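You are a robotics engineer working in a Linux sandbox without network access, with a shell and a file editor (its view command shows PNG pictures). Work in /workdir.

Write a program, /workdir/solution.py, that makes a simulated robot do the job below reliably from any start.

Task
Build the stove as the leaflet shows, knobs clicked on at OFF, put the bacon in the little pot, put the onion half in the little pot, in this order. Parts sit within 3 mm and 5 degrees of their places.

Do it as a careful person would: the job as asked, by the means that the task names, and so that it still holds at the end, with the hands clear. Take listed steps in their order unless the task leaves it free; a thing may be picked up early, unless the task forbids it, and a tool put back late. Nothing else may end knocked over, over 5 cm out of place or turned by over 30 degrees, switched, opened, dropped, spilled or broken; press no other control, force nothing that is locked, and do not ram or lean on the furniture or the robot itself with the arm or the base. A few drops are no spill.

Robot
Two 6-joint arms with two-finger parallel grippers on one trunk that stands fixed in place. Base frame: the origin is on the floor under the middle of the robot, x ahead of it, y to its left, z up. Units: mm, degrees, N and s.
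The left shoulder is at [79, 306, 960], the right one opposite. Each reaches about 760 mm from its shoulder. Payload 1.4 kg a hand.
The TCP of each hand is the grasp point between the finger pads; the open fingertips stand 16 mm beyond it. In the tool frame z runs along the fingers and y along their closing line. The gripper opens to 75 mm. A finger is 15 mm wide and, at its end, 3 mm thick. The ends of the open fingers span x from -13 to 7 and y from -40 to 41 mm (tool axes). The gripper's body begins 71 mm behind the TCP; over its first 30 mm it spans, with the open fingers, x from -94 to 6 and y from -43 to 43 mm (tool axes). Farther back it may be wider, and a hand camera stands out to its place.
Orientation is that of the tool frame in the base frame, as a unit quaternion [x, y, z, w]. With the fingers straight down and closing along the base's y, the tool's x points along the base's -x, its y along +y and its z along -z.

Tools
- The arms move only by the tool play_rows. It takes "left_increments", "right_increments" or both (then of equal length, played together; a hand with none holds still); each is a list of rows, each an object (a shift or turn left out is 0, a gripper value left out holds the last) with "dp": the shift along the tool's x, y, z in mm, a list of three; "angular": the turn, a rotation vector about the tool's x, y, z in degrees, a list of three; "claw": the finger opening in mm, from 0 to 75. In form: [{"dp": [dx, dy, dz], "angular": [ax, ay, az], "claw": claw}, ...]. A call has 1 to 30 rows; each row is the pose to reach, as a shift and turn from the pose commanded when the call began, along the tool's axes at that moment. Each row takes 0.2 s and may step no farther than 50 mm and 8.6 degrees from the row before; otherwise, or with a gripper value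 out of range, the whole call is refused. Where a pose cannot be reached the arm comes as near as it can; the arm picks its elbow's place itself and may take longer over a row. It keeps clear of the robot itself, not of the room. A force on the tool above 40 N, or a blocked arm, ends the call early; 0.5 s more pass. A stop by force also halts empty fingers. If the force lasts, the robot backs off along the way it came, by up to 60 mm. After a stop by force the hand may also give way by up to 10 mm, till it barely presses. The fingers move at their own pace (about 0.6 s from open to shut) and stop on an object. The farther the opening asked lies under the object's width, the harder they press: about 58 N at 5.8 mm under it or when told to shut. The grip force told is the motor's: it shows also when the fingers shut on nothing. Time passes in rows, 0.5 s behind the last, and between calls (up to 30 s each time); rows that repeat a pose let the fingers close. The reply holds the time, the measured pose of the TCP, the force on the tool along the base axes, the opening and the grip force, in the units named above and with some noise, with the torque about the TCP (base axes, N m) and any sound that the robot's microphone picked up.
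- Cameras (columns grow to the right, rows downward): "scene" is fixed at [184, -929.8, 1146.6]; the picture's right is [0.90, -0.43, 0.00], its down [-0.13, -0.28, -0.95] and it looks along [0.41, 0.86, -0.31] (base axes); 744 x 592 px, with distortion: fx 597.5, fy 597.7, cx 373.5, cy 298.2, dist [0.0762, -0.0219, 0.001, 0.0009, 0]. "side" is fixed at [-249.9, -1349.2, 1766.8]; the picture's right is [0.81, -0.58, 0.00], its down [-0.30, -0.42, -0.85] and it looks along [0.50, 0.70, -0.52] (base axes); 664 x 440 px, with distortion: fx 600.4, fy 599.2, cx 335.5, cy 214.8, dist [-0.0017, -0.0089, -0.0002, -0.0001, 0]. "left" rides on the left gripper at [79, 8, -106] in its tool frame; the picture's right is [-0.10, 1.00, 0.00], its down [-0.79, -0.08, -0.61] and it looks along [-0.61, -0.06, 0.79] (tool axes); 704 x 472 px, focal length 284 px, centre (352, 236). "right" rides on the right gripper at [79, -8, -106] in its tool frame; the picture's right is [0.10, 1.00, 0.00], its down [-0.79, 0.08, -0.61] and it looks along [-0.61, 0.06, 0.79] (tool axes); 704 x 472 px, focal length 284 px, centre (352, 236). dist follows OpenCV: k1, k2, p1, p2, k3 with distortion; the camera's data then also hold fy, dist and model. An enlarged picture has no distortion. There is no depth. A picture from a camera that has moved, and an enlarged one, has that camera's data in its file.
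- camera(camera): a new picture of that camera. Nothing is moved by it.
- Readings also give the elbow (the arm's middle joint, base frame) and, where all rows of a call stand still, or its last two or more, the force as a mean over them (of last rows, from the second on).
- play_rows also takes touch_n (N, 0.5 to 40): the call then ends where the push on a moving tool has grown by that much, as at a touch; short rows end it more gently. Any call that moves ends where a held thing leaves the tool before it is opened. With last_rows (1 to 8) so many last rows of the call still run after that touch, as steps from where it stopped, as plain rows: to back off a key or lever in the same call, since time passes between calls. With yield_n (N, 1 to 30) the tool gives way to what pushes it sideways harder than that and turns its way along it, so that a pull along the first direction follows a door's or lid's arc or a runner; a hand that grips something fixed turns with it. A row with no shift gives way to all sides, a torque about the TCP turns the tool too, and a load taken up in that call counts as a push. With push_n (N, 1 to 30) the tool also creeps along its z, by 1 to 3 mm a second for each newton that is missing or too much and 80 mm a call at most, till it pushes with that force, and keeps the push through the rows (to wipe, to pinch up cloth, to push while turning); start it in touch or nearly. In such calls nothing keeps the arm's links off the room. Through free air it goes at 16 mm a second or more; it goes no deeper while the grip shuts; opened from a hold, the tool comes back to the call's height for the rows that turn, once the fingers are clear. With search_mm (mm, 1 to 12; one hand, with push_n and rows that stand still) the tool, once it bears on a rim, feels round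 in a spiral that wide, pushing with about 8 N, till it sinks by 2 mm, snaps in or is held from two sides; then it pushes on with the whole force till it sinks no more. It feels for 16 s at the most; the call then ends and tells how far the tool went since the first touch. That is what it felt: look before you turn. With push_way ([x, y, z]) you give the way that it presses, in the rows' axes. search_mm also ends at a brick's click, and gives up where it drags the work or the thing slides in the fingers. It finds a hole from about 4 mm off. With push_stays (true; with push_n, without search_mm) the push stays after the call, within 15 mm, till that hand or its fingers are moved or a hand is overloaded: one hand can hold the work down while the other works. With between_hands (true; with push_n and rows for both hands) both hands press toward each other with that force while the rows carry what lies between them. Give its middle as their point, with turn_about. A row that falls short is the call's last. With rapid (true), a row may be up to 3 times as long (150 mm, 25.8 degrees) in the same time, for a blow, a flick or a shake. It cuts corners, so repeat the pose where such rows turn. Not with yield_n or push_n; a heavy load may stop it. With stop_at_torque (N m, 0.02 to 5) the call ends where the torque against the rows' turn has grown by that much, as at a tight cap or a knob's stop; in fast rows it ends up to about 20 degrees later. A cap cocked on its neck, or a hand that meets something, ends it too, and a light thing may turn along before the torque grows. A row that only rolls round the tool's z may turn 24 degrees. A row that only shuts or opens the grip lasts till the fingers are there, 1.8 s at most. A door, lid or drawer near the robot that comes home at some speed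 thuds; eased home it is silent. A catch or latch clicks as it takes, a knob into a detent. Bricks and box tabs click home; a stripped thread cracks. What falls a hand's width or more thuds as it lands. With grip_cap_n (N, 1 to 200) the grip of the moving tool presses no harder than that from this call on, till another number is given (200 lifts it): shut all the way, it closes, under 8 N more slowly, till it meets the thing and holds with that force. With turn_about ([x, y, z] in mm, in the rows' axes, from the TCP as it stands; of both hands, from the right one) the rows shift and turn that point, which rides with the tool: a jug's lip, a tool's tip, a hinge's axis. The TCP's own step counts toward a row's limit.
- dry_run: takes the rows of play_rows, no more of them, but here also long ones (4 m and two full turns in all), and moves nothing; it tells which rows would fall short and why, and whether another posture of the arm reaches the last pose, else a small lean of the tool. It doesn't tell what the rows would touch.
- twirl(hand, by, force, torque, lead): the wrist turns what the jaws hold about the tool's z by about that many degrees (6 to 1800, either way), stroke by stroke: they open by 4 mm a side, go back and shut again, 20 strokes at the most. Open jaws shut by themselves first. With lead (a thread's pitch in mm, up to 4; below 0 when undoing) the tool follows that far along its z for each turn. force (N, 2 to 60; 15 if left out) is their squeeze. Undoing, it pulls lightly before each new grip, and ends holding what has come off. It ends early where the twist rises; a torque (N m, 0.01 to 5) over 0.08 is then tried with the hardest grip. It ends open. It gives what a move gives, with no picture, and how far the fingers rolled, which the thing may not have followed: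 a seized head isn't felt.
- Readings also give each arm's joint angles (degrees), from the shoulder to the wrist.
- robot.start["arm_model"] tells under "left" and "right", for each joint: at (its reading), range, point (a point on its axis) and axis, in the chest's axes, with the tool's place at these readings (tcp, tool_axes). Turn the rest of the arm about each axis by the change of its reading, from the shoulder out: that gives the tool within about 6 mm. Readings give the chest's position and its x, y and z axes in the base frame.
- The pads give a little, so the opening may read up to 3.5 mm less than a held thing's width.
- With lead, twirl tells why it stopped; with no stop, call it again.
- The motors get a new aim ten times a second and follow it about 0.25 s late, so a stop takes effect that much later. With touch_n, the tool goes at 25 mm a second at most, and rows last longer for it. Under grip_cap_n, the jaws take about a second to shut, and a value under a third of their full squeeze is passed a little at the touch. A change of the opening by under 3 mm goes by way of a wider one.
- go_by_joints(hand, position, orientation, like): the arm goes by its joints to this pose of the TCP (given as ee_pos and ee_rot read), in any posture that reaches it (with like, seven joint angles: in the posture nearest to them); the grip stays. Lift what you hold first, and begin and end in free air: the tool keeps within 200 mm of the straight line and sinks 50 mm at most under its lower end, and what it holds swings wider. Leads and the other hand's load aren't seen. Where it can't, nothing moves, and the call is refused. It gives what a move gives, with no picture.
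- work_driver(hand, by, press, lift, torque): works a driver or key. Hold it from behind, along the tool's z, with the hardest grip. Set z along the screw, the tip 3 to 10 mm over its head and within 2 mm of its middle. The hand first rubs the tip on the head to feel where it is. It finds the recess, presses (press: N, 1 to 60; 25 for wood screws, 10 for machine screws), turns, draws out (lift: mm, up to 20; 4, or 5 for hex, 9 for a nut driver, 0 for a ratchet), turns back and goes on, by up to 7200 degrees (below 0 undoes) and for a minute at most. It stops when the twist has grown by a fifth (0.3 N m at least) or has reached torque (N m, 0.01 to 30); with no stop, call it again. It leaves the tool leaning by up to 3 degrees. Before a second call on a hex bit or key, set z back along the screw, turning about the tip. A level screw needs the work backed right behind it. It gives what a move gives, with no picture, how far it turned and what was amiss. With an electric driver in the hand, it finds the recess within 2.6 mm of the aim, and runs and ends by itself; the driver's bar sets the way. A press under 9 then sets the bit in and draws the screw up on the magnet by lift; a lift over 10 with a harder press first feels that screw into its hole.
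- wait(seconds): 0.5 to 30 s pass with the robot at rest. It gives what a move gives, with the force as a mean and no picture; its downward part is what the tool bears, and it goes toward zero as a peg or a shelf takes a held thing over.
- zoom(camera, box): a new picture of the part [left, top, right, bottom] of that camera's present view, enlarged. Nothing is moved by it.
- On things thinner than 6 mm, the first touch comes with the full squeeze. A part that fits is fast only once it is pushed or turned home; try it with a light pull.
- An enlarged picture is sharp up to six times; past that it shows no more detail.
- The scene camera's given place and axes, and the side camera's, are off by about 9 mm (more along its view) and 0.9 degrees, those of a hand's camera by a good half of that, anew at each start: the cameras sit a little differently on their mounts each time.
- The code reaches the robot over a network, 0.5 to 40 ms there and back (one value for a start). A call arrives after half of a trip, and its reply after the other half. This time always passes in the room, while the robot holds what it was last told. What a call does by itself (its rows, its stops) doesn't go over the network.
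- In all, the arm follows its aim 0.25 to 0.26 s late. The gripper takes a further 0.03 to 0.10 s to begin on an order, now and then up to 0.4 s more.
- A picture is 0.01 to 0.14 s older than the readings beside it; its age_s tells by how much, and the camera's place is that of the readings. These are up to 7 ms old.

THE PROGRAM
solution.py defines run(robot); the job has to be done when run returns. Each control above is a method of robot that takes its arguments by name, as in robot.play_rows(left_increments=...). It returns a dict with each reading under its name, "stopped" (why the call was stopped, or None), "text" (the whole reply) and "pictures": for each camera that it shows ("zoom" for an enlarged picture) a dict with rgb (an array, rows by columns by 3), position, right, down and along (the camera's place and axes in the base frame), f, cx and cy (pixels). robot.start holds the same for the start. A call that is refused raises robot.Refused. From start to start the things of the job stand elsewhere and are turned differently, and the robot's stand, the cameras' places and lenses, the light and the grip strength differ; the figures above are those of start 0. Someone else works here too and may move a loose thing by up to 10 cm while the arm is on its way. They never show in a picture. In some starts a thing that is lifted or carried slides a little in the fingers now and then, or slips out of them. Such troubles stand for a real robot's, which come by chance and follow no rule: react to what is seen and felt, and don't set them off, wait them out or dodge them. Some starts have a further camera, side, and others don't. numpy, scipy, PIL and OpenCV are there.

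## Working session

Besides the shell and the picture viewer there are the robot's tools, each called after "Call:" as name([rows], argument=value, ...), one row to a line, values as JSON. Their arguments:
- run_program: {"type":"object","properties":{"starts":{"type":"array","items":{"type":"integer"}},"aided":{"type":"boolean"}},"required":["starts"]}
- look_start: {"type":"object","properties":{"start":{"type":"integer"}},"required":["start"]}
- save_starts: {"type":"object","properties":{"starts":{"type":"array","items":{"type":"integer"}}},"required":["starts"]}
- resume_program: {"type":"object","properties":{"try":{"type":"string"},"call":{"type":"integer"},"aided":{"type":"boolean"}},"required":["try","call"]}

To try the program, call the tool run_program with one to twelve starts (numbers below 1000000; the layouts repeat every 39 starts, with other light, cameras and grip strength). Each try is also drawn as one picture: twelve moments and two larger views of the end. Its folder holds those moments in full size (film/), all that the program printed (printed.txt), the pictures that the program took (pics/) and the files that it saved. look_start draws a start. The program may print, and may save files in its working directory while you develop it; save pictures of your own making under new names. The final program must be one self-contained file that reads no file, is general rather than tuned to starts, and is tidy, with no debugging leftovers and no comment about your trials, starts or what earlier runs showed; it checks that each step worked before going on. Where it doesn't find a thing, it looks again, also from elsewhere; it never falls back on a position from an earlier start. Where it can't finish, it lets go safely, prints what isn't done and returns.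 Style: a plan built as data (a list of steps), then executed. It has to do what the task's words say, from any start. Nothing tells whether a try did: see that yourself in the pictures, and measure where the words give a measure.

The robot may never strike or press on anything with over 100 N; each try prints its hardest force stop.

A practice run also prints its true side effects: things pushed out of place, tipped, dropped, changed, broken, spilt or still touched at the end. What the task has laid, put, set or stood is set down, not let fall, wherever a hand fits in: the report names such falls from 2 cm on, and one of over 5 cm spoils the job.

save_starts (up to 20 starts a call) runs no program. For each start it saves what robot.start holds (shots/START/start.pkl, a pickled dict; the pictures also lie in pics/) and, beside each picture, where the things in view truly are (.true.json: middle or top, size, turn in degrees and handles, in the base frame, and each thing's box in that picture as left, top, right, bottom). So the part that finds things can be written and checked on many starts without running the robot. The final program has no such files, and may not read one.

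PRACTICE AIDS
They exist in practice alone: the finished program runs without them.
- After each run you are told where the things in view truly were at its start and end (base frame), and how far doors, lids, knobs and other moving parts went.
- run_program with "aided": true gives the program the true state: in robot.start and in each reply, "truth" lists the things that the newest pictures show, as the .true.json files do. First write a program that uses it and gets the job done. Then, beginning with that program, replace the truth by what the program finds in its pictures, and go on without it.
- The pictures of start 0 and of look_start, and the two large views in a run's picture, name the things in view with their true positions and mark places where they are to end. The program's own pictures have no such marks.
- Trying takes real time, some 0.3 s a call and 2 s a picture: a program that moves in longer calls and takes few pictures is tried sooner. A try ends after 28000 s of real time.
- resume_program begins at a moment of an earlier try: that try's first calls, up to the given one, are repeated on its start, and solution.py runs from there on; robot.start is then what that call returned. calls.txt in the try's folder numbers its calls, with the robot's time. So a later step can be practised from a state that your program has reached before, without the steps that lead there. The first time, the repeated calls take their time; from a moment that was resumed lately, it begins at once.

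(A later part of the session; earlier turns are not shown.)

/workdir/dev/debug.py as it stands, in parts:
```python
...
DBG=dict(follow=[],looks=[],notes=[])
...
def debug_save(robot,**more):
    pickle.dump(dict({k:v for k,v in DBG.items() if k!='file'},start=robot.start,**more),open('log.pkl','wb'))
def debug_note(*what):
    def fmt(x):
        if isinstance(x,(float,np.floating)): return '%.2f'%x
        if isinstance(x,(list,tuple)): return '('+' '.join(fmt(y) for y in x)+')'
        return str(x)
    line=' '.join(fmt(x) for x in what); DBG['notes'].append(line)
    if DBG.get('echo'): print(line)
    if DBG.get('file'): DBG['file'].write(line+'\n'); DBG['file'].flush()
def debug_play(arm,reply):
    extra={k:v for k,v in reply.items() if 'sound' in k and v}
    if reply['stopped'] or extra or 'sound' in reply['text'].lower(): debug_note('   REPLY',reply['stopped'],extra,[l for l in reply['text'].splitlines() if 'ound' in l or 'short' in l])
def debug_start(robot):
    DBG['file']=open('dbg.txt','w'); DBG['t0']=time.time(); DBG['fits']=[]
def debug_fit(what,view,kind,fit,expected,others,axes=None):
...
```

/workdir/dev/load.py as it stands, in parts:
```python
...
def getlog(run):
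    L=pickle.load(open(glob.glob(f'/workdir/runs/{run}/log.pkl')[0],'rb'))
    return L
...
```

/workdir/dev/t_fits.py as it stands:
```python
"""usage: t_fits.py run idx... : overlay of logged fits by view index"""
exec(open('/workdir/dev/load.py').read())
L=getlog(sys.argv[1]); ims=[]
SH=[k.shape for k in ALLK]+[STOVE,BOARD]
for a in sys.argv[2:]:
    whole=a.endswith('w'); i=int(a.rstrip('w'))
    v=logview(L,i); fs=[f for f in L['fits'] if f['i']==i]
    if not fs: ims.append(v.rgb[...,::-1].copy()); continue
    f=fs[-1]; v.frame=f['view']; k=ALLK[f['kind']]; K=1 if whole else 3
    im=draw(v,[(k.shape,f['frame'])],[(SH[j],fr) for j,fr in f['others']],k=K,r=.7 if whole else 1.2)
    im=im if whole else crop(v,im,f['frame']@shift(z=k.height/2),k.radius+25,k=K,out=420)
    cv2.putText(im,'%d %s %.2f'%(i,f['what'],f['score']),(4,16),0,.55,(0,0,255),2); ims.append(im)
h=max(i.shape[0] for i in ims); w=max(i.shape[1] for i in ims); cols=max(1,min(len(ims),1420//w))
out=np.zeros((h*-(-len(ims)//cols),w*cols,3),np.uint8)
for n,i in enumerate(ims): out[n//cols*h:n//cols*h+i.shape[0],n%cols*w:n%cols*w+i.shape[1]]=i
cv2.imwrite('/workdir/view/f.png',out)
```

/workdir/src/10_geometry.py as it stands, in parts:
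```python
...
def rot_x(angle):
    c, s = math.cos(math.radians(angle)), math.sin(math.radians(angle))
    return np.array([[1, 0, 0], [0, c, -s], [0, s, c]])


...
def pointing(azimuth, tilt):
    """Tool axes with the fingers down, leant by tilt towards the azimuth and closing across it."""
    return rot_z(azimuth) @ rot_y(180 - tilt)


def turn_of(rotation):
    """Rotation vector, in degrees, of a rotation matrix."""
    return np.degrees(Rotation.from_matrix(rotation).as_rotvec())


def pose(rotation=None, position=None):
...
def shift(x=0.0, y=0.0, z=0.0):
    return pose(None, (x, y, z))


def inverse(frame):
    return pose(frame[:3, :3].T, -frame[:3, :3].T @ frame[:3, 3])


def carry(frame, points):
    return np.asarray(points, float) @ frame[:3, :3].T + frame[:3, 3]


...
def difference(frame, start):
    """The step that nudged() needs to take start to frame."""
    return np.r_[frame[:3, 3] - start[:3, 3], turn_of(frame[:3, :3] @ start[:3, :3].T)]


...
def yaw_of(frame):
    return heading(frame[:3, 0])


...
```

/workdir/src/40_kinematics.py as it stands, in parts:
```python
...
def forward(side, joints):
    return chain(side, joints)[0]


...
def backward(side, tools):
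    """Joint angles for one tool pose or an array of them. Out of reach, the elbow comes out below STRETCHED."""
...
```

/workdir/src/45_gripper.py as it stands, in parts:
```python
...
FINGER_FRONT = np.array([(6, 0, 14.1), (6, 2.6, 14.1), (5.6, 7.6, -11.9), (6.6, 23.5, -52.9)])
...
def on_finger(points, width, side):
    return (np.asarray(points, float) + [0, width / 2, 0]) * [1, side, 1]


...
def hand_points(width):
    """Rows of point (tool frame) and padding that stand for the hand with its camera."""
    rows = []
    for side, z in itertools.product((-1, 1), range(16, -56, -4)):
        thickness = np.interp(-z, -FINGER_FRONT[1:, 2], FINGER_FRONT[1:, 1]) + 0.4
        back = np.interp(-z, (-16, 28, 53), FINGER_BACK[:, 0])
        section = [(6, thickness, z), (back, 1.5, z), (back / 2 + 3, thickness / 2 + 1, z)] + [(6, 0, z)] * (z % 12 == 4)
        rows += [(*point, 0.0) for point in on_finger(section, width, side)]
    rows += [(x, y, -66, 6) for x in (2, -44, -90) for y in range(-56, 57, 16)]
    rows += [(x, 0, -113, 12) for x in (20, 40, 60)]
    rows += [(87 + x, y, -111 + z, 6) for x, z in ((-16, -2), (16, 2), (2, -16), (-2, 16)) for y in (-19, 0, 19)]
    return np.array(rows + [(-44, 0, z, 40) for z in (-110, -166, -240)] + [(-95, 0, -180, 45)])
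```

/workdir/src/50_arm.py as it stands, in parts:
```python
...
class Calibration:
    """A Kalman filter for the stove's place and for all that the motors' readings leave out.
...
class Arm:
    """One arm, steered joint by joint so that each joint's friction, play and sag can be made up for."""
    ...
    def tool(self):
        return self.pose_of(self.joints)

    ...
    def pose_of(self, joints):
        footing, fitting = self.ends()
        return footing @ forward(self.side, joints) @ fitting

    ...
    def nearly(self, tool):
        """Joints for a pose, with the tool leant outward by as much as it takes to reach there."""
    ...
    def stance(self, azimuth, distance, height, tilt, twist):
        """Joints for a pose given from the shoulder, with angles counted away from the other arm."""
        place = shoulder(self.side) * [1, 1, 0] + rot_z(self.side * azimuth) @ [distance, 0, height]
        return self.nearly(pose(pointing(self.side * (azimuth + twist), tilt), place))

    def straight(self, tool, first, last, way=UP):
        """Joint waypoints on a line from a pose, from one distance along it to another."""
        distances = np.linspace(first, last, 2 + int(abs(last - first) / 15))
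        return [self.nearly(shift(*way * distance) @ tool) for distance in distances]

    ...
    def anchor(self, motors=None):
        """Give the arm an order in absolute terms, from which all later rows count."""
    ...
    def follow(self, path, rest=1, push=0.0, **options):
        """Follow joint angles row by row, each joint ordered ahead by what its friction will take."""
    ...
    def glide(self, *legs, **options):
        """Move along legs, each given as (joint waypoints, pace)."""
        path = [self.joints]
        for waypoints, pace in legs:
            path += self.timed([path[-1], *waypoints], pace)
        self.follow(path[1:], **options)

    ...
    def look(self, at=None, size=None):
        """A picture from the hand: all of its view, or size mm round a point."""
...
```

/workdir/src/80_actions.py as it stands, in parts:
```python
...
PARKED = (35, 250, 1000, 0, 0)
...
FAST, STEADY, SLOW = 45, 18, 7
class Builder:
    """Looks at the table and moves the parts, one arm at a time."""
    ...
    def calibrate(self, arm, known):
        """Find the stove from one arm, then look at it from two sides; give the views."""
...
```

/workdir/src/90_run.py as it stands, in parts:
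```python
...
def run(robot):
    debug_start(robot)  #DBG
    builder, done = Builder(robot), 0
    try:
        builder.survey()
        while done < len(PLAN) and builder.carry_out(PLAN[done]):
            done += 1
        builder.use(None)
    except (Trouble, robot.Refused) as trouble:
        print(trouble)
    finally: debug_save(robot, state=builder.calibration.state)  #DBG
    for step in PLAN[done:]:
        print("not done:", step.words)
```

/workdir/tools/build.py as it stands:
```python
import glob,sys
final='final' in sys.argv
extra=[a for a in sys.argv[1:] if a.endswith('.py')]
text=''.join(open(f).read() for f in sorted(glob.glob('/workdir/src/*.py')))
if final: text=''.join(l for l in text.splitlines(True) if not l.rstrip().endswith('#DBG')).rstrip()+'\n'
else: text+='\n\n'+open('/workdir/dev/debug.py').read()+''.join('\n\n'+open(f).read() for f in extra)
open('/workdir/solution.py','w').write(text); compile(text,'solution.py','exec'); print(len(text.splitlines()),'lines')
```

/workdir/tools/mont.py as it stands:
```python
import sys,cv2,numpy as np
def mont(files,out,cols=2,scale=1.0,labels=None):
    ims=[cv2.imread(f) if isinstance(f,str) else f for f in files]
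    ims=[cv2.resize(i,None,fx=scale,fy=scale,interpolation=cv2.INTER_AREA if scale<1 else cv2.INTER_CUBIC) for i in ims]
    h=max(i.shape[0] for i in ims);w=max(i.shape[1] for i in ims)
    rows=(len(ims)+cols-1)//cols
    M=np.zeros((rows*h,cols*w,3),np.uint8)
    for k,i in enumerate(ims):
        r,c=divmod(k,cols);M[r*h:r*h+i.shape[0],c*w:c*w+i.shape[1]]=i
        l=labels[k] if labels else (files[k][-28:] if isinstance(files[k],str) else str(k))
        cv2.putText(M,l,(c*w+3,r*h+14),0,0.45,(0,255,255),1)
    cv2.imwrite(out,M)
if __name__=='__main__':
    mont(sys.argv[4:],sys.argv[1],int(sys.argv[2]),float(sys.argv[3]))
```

```bash
cd /workdir && cat >> dev/debug.py <<'E'
class Spy:
    def __init__(s,robot): s.r=robot; s.start=robot.start; s.Refused=robot.Refused; DBG['calls']=[]
    def __getattr__(s,name):
        def call(**kw):
            rep=getattr(s.r,name)(**kw); DBG['calls'].append((name,kw,{k:v for k,v in rep.items() if k!='pictures'})); return rep
        return call
E
sed -i 's/^    debug_start(robot)  #DBG/    robot = debug_start(robot)  #DBG/' src/90_run.py
sed -i "s/DBG\['t0'\]=time.time(); DBG\['fits'\]=\[\]/DBG['t0']=time.time(); DBG['fits']=[]; return Spy(robot)/" dev/debug.py
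cat > dev/x_probe.py <<'E'
def run(robot):
    robot=debug_start(robot)
    cal=Calibration(); a=Arm(robot,'left',cal)
    q=np.array([45.76,27.61,123.9,20.21,88.57,-4.07])-np.array(OFFS)
    T=forward(1,q)
    a.anchor(backward(1,shift(z=90)@T))
    for name,dx in (('here',0),('x+20',20),('x-20',-20),('x-40',-40)):
        origin=inverse(forward(1,a.order))
        moves=[origin@shift(dx,0,z)@T for z in range(80,-21,-10)]
        rows=[{"dp":m[:3,3].tolist(),"angular":turn_of(m[:3,:3]).tolist()} for m in moves]
        r=robot.dry_run(left_increments=rows); print(name,(shift(dx)@T)[:3,3],r['text'])
    a.glide((a.straight(T,80,40),SLOW)); print(a.reply['text']); print(list(a.reply))
    debug_save(robot)
E
python - <<'E'
exec(open('/workdir/dev/load.py').read())
L=getlog('012_start12'); print(L['state'][4:28].reshape(4,6)); open('/workdir/dev/x_probe.py','a').write('OFFS=%s\n'%list(map(float,L['state'][4:10].round(2))))
E
python tools/build.py dev/x_probe.py
```

```text
[[ 0.11  0.17  0.4  -1.48  0.89 -0.29]
 [-0.61  0.13  0.21  0.02 -1.09 -0.01]
 [ 0.36  0.24 -0.12  0.11  0.19 -0.01]
 [-0.    0.    0.    0.    0.   -0.  ]]
1752 lines
```

Call:
run_program(starts=[12], aided=true)

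```text
start 12: the program ran to its end; ended at 4 s after 6 calls; force stops 0; side effects: none; picture: runs/013_start12/film.png
truly, at the start (base frame, mm): table stove middle [435.0, 125.0, 775.0], turned -90.0 degrees; alloy ring base middle [305.0, 441.0, 758.0], turned 3.0 degrees; brass flame ring middle [514.0, 337.0, 755.0], turned -106.0 degrees; black flame cover middle [370.0, -98.0, 756.0], turned -90.0 degrees; pan support middle [277.0, 570.0, 771.0], turned -103.0 degrees; alloy ring base middle [266.0, 207.0, 749.0], turned -135.0 degrees; brass flame ring middle [273.0, 78.0, 746.0], turned -61.0 degrees; black flame cover middle [258.0, -65.0, 756.0], turned -15.0 degrees; pan support middle [441.0, 516.0, 774.0], turned 92.0 degrees; little pot middle [468.0, -238.0, 777.0], turned -90.0 degrees; stove knob middle [258.0, -147.0, 762.0], turned -82.0 degrees; stove knob middle [343.0, -178.0, 762.0], turned -90.0 degrees; bacon middle [222.0, -203.0, 753.0], turned 89.0 degrees; little pot top [468.0, -238.0, 753.0], turned 90.0 degrees; onion half middle [353.0, -318.0, 763.0], turned 160.0 degrees; stove grate board middle [400.0, 440.0, 759.0], turned -90.0 degrees
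truly, at the end (base frame, mm): table stove middle [435.0, 125.0, 775.0], turned -90.0 degrees; alloy ring base middle [305.0, 441.0, 758.0], turned 3.0 degrees; brass flame ring middle [514.0, 337.0, 755.0], turned -106.0 degrees; black flame cover middle [370.0, -98.0, 756.0], turned -90.0 degrees; pan support middle [277.0, 570.0, 771.0], turned -103.0 degrees; alloy ring base middle [266.0, 207.0, 749.0], turned -135.0 degrees; brass flame ring middle [273.0, 78.0, 746.0], turned -61.0 degrees; black flame cover middle [258.0, -65.0, 756.0], turned -15.0 degrees; pan support middle [441.0, 516.0, 774.0], turned 92.0 degrees; little pot middle [468.0, -238.0, 777.0], turned -90.0 degrees; stove knob middle [258.0, -147.0, 762.0], turned -82.0 degrees; stove knob middle [343.0, -178.0, 762.0], turned -90.0 degrees; bacon middle [222.0, -203.0, 753.0], turned 89.0 degrees; little pot top [468.0, -238.0, 753.0], turned 90.0 degrees; onion half middle [353.0, -318.0, 763.0], turned 160.0 degrees; little pot board middle [400.0, -190.0, 759.0], turned -90.0 degrees
here [267.24  82.52 765.35] every row is in reach
x+20 [287.24  82.52 765.35] every row is in reach
x-20 [247.24  82.52 765.35] every row is in reach
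x-40 [227.24  82.52 765.35] left hand would fall short: row 10, 11 (row 10: the arm would meet the robot's body; short by 11.0 mm and 0.0 degrees; no clear posture reaches the last pose from here; it does with the tool turned by [-10.0, 11.0, -2.0] degrees about the base axes)
clock: 4.3
left_ee_pos: [266.8, 79.6, 806.5]
left_ee_rot: [0.421, 0.904, -0.046, 0.057]
left_wrist_force: [-0.1, 0.9, 1.7]
left_wrist_torque: [0.03, 0.02, -0.02]
left_width: 75.0
left_finger_force: 0.1
left_joint angles: [46.0, 20.9, 0.0, 121.1, 30.1, 87.5, -3.8]
left_elbow: [139.2, 218.2, 1205.4]
right_ee_pos: [309.5, -288.6, 979.3]
right_ee_rot: [-0.003, 1.0, 0.005, 0.0]
right_wrist_force: [-0.2, -0.1, 0.4]
right_wrist_torque: [0.02, -0.02, 0.0]
right_width: 74.9
right_finger_force: 0.1
right_joint angles: [1.9, 4.6, 0.0, 99.9, 75.4, 89.4, 1.7]
right_elbow: [99.6, -301.6, 1224.0]
left joints allow a turn about the tool's z of: [60.0, -120.0]
chest position: [-0.0, 0.1, 960.0]
chest axes: [[1.0, 0.0, 0.0], [0.0, 1.0, 0.0], [0.0, 0.0, 1.0]]
['stopped', 'text', 'clock', 'left_ee_pos', 'left_ee_rot', 'left_wrist_force', 'left_wrist_torque', 'left_width', 'left_finger_force', 'left_joint angles', 'left_elbow', 'right_ee_pos', 'right_ee_rot', 'right_wrist_force', 'right_wrist_torque', 'right_width', 'right_finger_force', 'right_joint angles', 'right_elbow', "left joints allow a turn about the tool's z of", 'chest position', 'chest axes', 'truth', 'pictures']
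```

```bash
cd /workdir && cat > dev/x_probe.py <<'E'
def run(robot):
    robot=debug_start(robot)
    b=Builder(robot); a=b.arms[0]
    for arm in b.arms: arm.anchor(arm.stance(*PARKED))
    b.calibrate(a,False); S=b.scene.stove; debug_note('stove',S[:3,3],yaw_of(S))
    edge=S[1,3]+165; top=S[2,3]; x=S[0,3]-45
    def rd(): return np.r_[a.reply['left_wrist_force'],a.reply['left_wrist_torque']]
    for tilt,ds in ((0,(15,25,35,45,55)),(-20,(40,55,70,85,100))):
        for d in ds:
            T=pose(pointing(-90,tilt),(x,edge+d,top))
            a.glide(([a.nearly(shift(z=70)@T)],STEADY),claw=30)
            a.glide((a.straight(T,70,-22),SLOW))
            e=carry(inverse(a.tool),[x,edge,top]); debug_note('back',tilt,d,'edge in tool',e,'miss',difference(a.tool,shift(z=-22)@T),rd())
            a.glide((a.straight(a.tool,0,50),STEADY))
    for sway,hs in ((0,(0,-20)),(25,(0,-10,-20))):
        for h in hs:
            T=pose(rot_x(sway)@pointing(0,0),(x,edge+20,top+h))
            a.glide(([a.nearly(shift(y=45,z=70)@T),a.nearly(shift(y=45)@T)],STEADY),claw=40)
            a.glide((a.straight(T,45,-8,np.array([0,1.,0])),SLOW))
            e=carry(inverse(a.tool),[x,edge,top]); debug_note('side',sway,h,'edge in tool',e,'miss',difference(a.tool,shift(y=-8)@T),rd())
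            a.glide((a.straight(a.tool,0,30,np.array([0,1.,0])),STEADY),(a.straight(shift(y=30)@a.tool,0,50),STEADY))
    # the stuck pose again
    T=a.pose_of(np.array([45.76,27.61,123.9,20.21,88.57,-4.07]))
    for w in (75,58):
        a.glide(([a.stance(0,300,950,0,0),a.nearly(shift(z=70)@T)],STEADY),claw=w)
        a.glide((a.straight(T,70,0),SLOW)); debug_note('stuck',w,a.tool[:3,3],difference(a.tool,T),rd()); a.look()
        held=a.joints
        a.follow([held],push=10); debug_note('stuck',w,a.tool[:3,3],difference(a.tool,T),rd())
        a.glide((a.straight(a.tool,0,70),STEADY))
    debug_save(robot)
E
python tools/build.py dev/x_probe.py
```

```text
1768 lines
```

Call:
run_program(starts=[12], aided=true)

```text
start 12: the program ran to its end; ended at 173 s after 74 calls; force stops 0; side effects: none; picture: runs/014_start12/film.png
truly, at the start (base frame, mm): table stove middle [435.0, 125.0, 775.0], turned -90.0 degrees; alloy ring base middle [305.0, 441.0, 758.0], turned 3.0 degrees; brass flame ring middle [514.0, 337.0, 755.0], turned -106.0 degrees; black flame cover middle [370.0, -98.0, 756.0], turned -90.0 degrees; pan support middle [277.0, 570.0, 771.0], turned -103.0 degrees; alloy ring base middle [266.0, 207.0, 749.0], turned -135.0 degrees; brass flame ring middle [273.0, 78.0, 746.0], turned -61.0 degrees; black flame cover middle [258.0, -65.0, 756.0], turned -15.0 degrees; pan support middle [441.0, 516.0, 774.0], turned 92.0 degrees; little pot middle [468.0, -238.0, 777.0], turned -90.0 degrees; stove knob middle [258.0, -147.0, 762.0], turned -82.0 degrees; stove knob middle [343.0, -178.0, 762.0], turned -90.0 degrees; bacon middle [222.0, -203.0, 753.0], turned 89.0 degrees; little pot top [468.0, -238.0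, 753.0], turned 90.0 degrees; onion half middle [353.0, -318.0, 763.0], turned 160.0 degrees; stove grate board middle [400.0, 440.0, 759.0], turned -90.0 degrees
truly, at the end (base frame, mm): table stove middle [435.0, 125.0, 775.0], turned -90.0 degrees; alloy ring base middle [305.0, 441.0, 758.0], turned 3.0 degrees; brass flame ring middle [514.0, 337.0, 755.0], turned -106.0 degrees; black flame cover middle [370.0, -98.0, 756.0], turned -90.0 degrees; pan support middle [277.0, 570.0, 771.0], turned -103.0 degrees; alloy ring base middle [266.0, 207.0, 749.0], turned -135.0 degrees; brass flame ring middle [273.0, 78.0, 746.0], turned -61.0 degrees; black flame cover middle [258.0, -65.0, 756.0], turned -15.0 degrees; pan support middle [441.0, 516.0, 774.0], turned 92.0 degrees; little pot middle [468.0, -238.0, 777.0], turned -90.0 degrees; stove knob middle [258.0, -147.0, 762.0], turned -82.0 degrees; stove knob middle [343.0, -178.0, 762.0], turned -90.0 degrees; bacon middle [222.0, -203.0, 753.0], turned 89.0 degrees; little pot top [468.0, -238.0, 753.0], turned 90.0 degrees; onion half middle [353.0, -318.0, 763.0], turned 160.0 degrees; little pot board middle [400.0, -190.0, 759.0], turned -90.0 degrees
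```

```bash
cd /workdir && cat runs/014_start12/dbg.txt | cut -c1-200
```

```text
   stove 0.76 708.00 [-1.47 -0.68 -0.18 -0.1   0.46 -0.03]
   stove 0.74 535.80 [ 0.42  0.17 -0.8   0.11 -0.05 -0.11]
   stove 0.75 556.50 [ 0.69  2.31 -0.33 -0.06 -0.02  0.23]
   stove 0.72 420.60 [ 0.49  1.64 -1.81  0.49  0.56 -0.01]
   stove 0.73 580.60 [-0.8  -0.74 -0.43  0.08  0.04 -0.02]
stove [439.92 127.9  792.52] -89.82
back 0 15 edge in tool [-21.18  -3.53  -3.83] miss [ 3.6   6.31 19.09  2.36 -0.81 -0.05] [-1.8  -0.5  15.8  -0.39  0.27 -0.06]
back 0 25 edge in tool [-27.74  -1.91 -10.84] miss [ 1.91  2.88 11.51  0.7  -0.23  0.09] [-1.5   0.1  10.8  -0.35  0.21 -0.01]
back 0 35 edge in tool [-34.72  -1.06 -17.52] miss [ 1.03 -0.17  4.71  0.37 -0.02  0.06] [ 0.6   1.    2.8  -0.19  0.12 -0.06]
back 0 45 edge in tool [-46.41  -0.29 -21.74] miss [ 0.12  1.46  0.34  0.11 -0.09  0.26] [ 0.7  -1.2   2.7   0.05  0.04 -0.01]
back 0 55 edge in tool [-54.75   0.05 -22.05] miss [-0.03 -0.22  0.03  0.09 -0.13  0.04] [ 0.2   0.8   2.   -0.01  0.04 -0.04]
back -20 40 edge in tool [-37.3   -0.47 -21.51] miss [ 0.71  2.66 16.12  2.12 -0.09 -0.3 ] [-1.5  -1.8  12.1  -0.5   0.28  0.01]
back -20 55 edge in tool [-48.91   0.89 -31.59] miss [-0.86  1.76  9.01 -0.04  0.3  -0.1 ] [-2.8   2.2   9.5  -0.97 -0.35 -0.18]
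back -20 70 edge in tool [-58.9  -0.4 -39.8] miss [ 0.24 -1.02  4.82  0.07  0.37  0.04] [-1.2  -0.6   6.6  -0.39 -0.1  -0.11]
back -20 85 edge in tool [-75.2    1.08 -46.1 ] miss [-1.54  1.42  4.38 -0.02  0.48  0.21] [-2.5  -0.3   6.5  -0.62 -0.23 -0.15]
back -20 100 edge in tool [-87.96   1.44 -50.79] miss [-1.47  0.01  4.29 -0.05  0.39 -0.05] [-2.   -0.3   6.3  -0.57 -0.23 -0.16]
side 0 0 edge in tool [ -0.31 -24.02  -0.14] miss [-0.32 12.    0.94  2.58  0.04  0.02] [ 2.7   2.9  -0.1  -0.07  0.02 -0.07]
side 0 -20 edge in tool [ -0.65 -29.44 -20.  ] miss [-0.62 18.71  2.    3.81 -0.04 -0.04] [ 2.9   4.9   0.4  -0.18 -0.09 -0.04]
side 25 0 edge in tool [ -0.17 -25.73  -9.55] miss [-0.13 15.23  3.46  2.6   0.33 -0.03] [-3.6   5.2   0.8  -0.05 -0.02 -0.06]
side 25 -10 edge in tool [  0.33 -28.06 -17.52] miss [ 0.14 21.03  8.19  3.84  0.46  0.29] [-4.1   8.4   2.7  -0.16 -0.05  0.09]
side 25 -20 edge in tool [ -0.18 -30.99 -25.94] miss [-0.43 27.9  13.54  5.73  0.46  0.26] [-3.2   9.2   5.5  -0.27 -0.06  0.09]
stuck 75 [275.23  82.   766.01] [ 1.25 -0.57 -0.02 -0.15 -0.32 -0.  ] [ 0.   -0.4   1.8   0.01  0.04  0.03]
stuck 75 [268.64  87.81 759.38] [-5.35  5.24 -6.65  1.03  0.84 -0.04] [-0.3   0.8   1.5   0.03  0.01 -0.01]
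stuck 58 [275.05  82.2  764.88] [ 1.07 -0.38 -1.14 -0.04 -0.07  0.19] [ 0.2   0.7   1.    0.02  0.01 -0.04]
stuck 58 [270.9   85.64 757.34] [-3.08  3.07 -8.69  1.01  0.97  0.17] [ 1.    1.    1.9  -0.02 -0.01 -0.03]
```

```bash
cd /workdir && python - <<'E'
p='src/45_gripper.py'; s=open(p).read()
a=s.index("    for side, z in itertools.product((-1, 1), range(16, -56, -4)):"); b=s.index("    rows += [(x, y, -66, 6)")
s=s[:a]+'''    for side, z in itertools.product((-1, 1), (16, 12, 8, *range(3, -54, -7))):
        thickness = np.interp(-z, -FINGER_FRONT[1:, 2], FINGER_FRONT[1:, 1])
        back = np.interp(-z, (-16, 28, 41, 53), (-6.8, -43.5, -62, -95))
        section = [(x, thickness, z) for x in np.linspace(6, back, 1 + math.ceil((6 - back) / 14))]
        rows += [(*point, 0.0) for point in on_finger([*section, (6, 0, z), (back, 0, z)], width, side)]
'''+s[b:]
open(p,'w').write(s)
p='dev/debug.py'; s=open(p).read()
a=s.index("def debug_play"); b=s.index("def debug_start")
s=s[:a]+'''def debug_play(arm,reply):
    extra=[l for l in reply['text'].splitlines() if not l.startswith(('clock','left_','right_','chest ','left joints','right joints'))]
    if reply['stopped'] or extra: debug_note('   REPLY',reply['stopped'],extra,[k for k in reply if not k.startswith(('clock','left','right','chest ','text','stopped','pictures','truth'))])
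'''+s[b:]
open(p,'w').write(s)
E
python tools/build.py; export OMP_NUM_THREADS=1 OPENBLAS_NUM_THREADS=1; cat dev/t_plan.py | head -40
```

```text
1736 lines
exec(open('/workdir/dev/load.py').read())
def truth_scene(s):
    S=pickle.load(open(f'/workdir/shots/{s}/start.pkl','rb')); cal=Calibration(); arms=[Arm(FakeRobot(S),h,cal) for h in SIDES]
    T=truth(s); st=[t for t in T if t['name']=='table stove'][0]; cal.put_stove(pose(rot_z(st['yaw']),(*st['centre'][:2],792))); scene=Scene(cal)
    B={t['name']:t for t in T if 'board' in t['name']}
    l,r=B.get('stove grate board'),B.get('little pot board')
    c=st['centre']
    lp=l['centre'][:2] if l else ([r['centre'][0],r['centre'][1]+630] if r else [c[0]-35,c[1]+315]); rp=r['centre'][:2] if r else [lp[0],lp[1]-630]
    scene.boards=[shift(*lp,740),shift(*rp,740)]
    for t in T:
        if t['name'] in NAMES:
            k=NAMES[t['name']]
            if t['tilt']==90: k=BACON_ON_SIDE; t=dict(t,tilt=0,centre=t['centre'])
            R=scene.rests(k,np.array(t['centre']),t['yaw']); f=min(R,key=lambda f:abs(lean_of(f)-t['tilt'])+abs(carry(f,[0,0,k.height/2])[2]-t['centre'][2]))
            f[:3,3]+=t['centre']-carry(f,[0,0,k.height/2]); scene.loose.append(Thing(k,f))
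    return scene,arms
if __name__=='__main__':
  for s in [int(a) for a in sys.argv[1:] if a.isdigit()]:
    scene,arms=truth_scene(s); out=[]; t0=time.time()
    for step in PLAN:
        cands=[t for t in scene.loose if t.kind.name==step.name]
        txt=''
        for n in range(3):
            def goals(k): return goals_in_pot(scene,k) if step.seat is None else [(step.seat,range(0,360,k.period or 10),0)]
            leg,thing=min(((plan_leg(scene,arms,t,goals(t.kind)),t) for t in cands),key=lambda p:p[0].cost); cands=[thing]
            bl=scene.blocks(thing); a=thing.frame@leg.hold; b=scene.stove@leg.landing@leg.hold
            g=[gaps(bl,x[None],hand_points(leg.width+8)).min() for x in (a,b)]; q=[leg.arm.joints_for(x) for x in (a,b)]
            txt+='%s%.0f t%.0f e%.0f/%.0f g%.0f/%.0f'%(leg.arm.hand[0].upper(),leg.cost,180-lean_of(leg.hold),q[0][2],q[1][2],*g)+('' if leg.final else '>')
            if step.seat is None and leg.final: txt+=' d%.0f'%(leg.landing[2,3]-53.4)
            if leg.final: scene.loose.remove(thing); thing.frame=leg.landing; scene.built.append(thing); break
            thing.frame=scene.stove@leg.landing
        out.append(step.name.split()[-1][:3]+':'+txt)
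    print(s,'%.0fs'%(time.time()-t0),' | '.join(out),flush=True)
```

Call:
run_program(starts=[12,9,4])

```text
start 12: the program ran to its end; ended at 589 s after 354 calls; force stops 0; side effects: none; picture: runs/015_start12/film.png
truly, at the start (base frame, mm): table stove middle [435.0, 125.0, 775.0], turned -90.0 degrees; alloy ring base middle [305.0, 441.0, 758.0], turned 3.0 degrees; brass flame ring middle [514.0, 337.0, 755.0], turned -106.0 degrees; black flame cover middle [370.0, -98.0, 756.0], turned -90.0 degrees; pan support middle [277.0, 570.0, 771.0], turned -103.0 degrees; alloy ring base middle [266.0, 207.0, 749.0], turned -135.0 degrees; brass flame ring middle [273.0, 78.0, 746.0], turned -61.0 degrees; black flame cover middle [258.0, -65.0, 756.0], turned -15.0 degrees; pan support middle [441.0, 516.0, 774.0], turned 92.0 degrees; little pot middle [468.0, -238.0, 777.0], turned -90.0 degrees; stove knob middle [258.0, -147.0, 762.0], turned -82.0 degrees; stove knob middle [343.0, -178.0, 762.0], turned -90.0 degrees; bacon middle [222.0, -203.0, 753.0], turned 89.0 degrees; little pot top [468.0, -238.0, 753.0], turned 90.0 degrees; onion half middle [353.0, -318.0, 763.0], turned 160.0 degrees; stove grate board middle [400.0, 440.0, 759.0], turned -90.0 degrees
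truly, at the end (base frame, mm): table stove middle [435.0, 125.0, 775.0], turned -90.0 degrees; alloy ring base middle [463.0, 207.0, 806.0], turned -57.0 degrees; brass flame ring middle [462.0, 43.0, 815.0], turned -103.0 degrees; black flame cover middle [461.0, 43.0, 823.0], turned -60.0 degrees; pan support middle [469.0, 201.0, 820.0], turned 179.0 degrees; alloy ring base middle [462.0, 43.0, 806.0], turned -163.0 degrees; brass flame ring middle [469.0, 204.0, 819.0], turned 12.0 degrees; black flame cover middle [471.0, 203.0, 827.0], turned 36.0 degrees; pan support middle [463.0, 42.0, 817.0], turned 0.0 degrees; little pot middle [462.0, 40.0, 870.0], turned -90.0 degrees; stove knob middle [359.0, 170.0, 809.0], turned -89.0 degrees; stove knob middle [359.0, 80.0, 809.0], turned -91.0 degrees; bacon middle [222.0, -203.0, 753.0], turned 89.0 degrees; little pot top [462.0, 40.0, 846.0], turned 90.0 degrees; onion half middle [353.0, -318.0, 763.0], turned 160.0 degrees; stove grate board middle [400.0, 440.0, 759.0], turned -90.0 degrees
the left arm was stopped: stopped in row 10 (left hand): the held thing left the tool; the commanded pose is now the measured one
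the fingers did not get round the pan support
the fingers did not get round the pan support
the bacon is not where it was
the bacon is not where it was
row 1 steps farther than a row can; nothing moved
not done: put the bacon in the little pot
not done: put the onion half in the little pot

start 9: the program ran to its end; ended at 526 s after 296 calls; force stops 0; side effects: none; picture: runs/015_start9/film.png
truly, at the start (base frame, mm): table stove middle [485.0, 125.0, 775.0], turned -90.0 degrees; alloy ring base middle [335.0, 355.0, 758.0], turned -90.0 degrees; brass flame ring middle [512.0, 338.0, 755.0], turned -78.0 degrees; black flame cover middle [573.0, -109.0, 756.0], turned 26.0 degrees; pan support middle [326.0, 568.0, 771.0], turned 88.0 degrees; alloy ring base middle [289.0, 219.0, 749.0], turned 130.0 degrees; brass flame ring middle [271.0, -97.0, 746.0], turned -165.0 degrees; black flame cover middle [320.0, 55.0, 747.0], turned -156.0 degrees; pan support middle [520.0, 498.0, 774.0], turned -45.0 degrees; little pot middle [540.0, -246.0, 777.0], turned -89.0 degrees; stove knob middle [251.0, -255.0, 753.0], turned 69.0 degrees; stove knob middle [410.0, -100.0, 762.0], turned 64.0 degrees; bacon middle [342.0, -247.0, 762.0], turned -143.0 degrees; little pot top [540.0, -246.0, 753.0], turned 91.0 degrees; onion half middle [417.0, -249.0, 763.0], turned -3.0 degrees; little pot board middle [471.0, -199.0, 759.0], turned -89.0 degrees
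truly, at the end (base frame, mm): table stove middle [485.0, 125.0, 775.0], turned -90.0 degrees; alloy ring base middle [513.0, 206.0, 806.0], turned -110.0 degrees; brass flame ring middle [513.0, 42.0, 815.0], turned -107.0 degrees; black flame cover middle [513.0, 42.0, 823.0], turned 36.0 degrees; pan support middle [514.0, 206.0, 817.0], turned 0.0 degrees; alloy ring base middle [513.0, 43.0, 806.0], turned 99.0 degrees; brass flame ring middle [513.0, 206.0, 815.0], turned -133.0 degrees; black flame cover middle [513.0, 207.0, 823.0], turned -125.0 degrees; pan support middle [514.0, 42.0, 817.0], turned -90.0 degrees; little pot middle [503.0, 43.0, 870.0], turned -88.0 degrees; stove knob middle [409.0, 80.0, 809.0], turned -90.0 degrees; stove knob middle [409.0, 170.0, 809.0], turned -89.0 degrees; bacon middle [533.0, 39.0, 859.0], turned -110.0 degrees; little pot top [503.0, 43.0, 846.0], turned 92.0 degrees; onion half middle [495.0, 39.0, 860.0], turned -3.0 degrees; stove grate board middle [450.0, 440.0, 759.0], turned -90.0 degrees
the left arm was stopped: stopped in row 9 (left hand): the held thing left the tool; the commanded pose is now the measured one

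start 4: the program ran to its end; ended at 51 s after 30 calls; force stops 0; side effects: none; picture: runs/015_start4/film.png
truly, at the start (base frame, mm): table stove middle [585.0, 225.0, 775.0], turned -90.0 degrees; alloy ring base middle [393.0, 469.0, 758.0], turned -14.0 degrees; brass flame ring middle [422.0, 309.0, 746.0], turned -59.0 degrees; black flame cover middle [388.0, 185.0, 747.0], turned -81.0 degrees; pan support middle [401.0, 626.0, 774.0], turned -135.0 degrees; alloy ring base middle [563.0, 458.0, 758.0], turned 13.0 degrees; brass flame ring middle [404.0, 46.0, 753.0], turned -20.0 degrees; black flame cover middle [480.0, -83.0, 756.0], turned 69.0 degrees; pan support middle [612.0, 620.0, 774.0], turned -45.0 degrees; little pot middle [622.0, -199.0, 777.0], turned 11.0 degrees; stove knob middle [365.0, -28.0, 753.0], turned 102.0 degrees; stove knob middle [545.0, 26.0, 762.0], turned -149.0 degrees; bacon middle [404.0, -131.0, 762.0], turned -46.0 degrees; little pot top [622.0, -199.0, 753.0], turned -169.0 degrees; onion half middle [498.0, -165.0, 763.0], turned -90.0 degrees; little pot board middle [550.0, -90.0, 759.0], turned -90.0 degrees
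truly, at the end (base frame, mm): table stove middle [585.0, 225.0, 775.0], turned -90.0 degrees; alloy ring base middle [393.0, 469.0, 758.0], turned -14.0 degrees; brass flame ring middle [422.0, 309.0, 746.0], turned -59.0 degrees; black flame cover middle [388.0, 185.0, 747.0], turned -81.0 degrees; pan support middle [401.0, 626.0, 774.0], turned -135.0 degrees; alloy ring base middle [563.0, 458.0, 758.0], turned 13.0 degrees; brass flame ring middle [404.0, 46.0, 753.0], turned -20.0 degrees; black flame cover middle [480.0, -83.0, 756.0], turned 69.0 degrees; pan support middle [612.0, 620.0, 774.0], turned -45.0 degrees; little pot middle [622.0, -199.0, 777.0], turned 11.0 degrees; stove knob middle [365.0, -28.0, 753.0], turned 102.0 degrees; stove knob middle [545.0, 26.0, 762.0], turned -149.0 degrees; bacon middle [404.0, -131.0, 762.0], turned -46.0 degrees; little pot top [622.0, -199.0, 753.0], turned -169.0 degrees; onion half middle [498.0, -165.0, 763.0], turned -90.0 degrees; stove grate board middle [542.0, 561.0, 759.0], turned -90.0 degrees
the right camera does not show the stove
not done: click the left knob on at OFF
not done: click the right knob on at OFF
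not done: put an alloy base on the left tube
not done: put an alloy base on the right tube
not done: put a brass ring on the left base
not done: put a brass ring on the right base
not done: put a black cover on the left ring
not done: put a black cover on the right ring
not done: put a pan support round the left burner
not done: put a pan support round the right burner
not done: put the little pot on the right support
not done: put the bacon in the little pot
not done: put the onion half in the little pot
```

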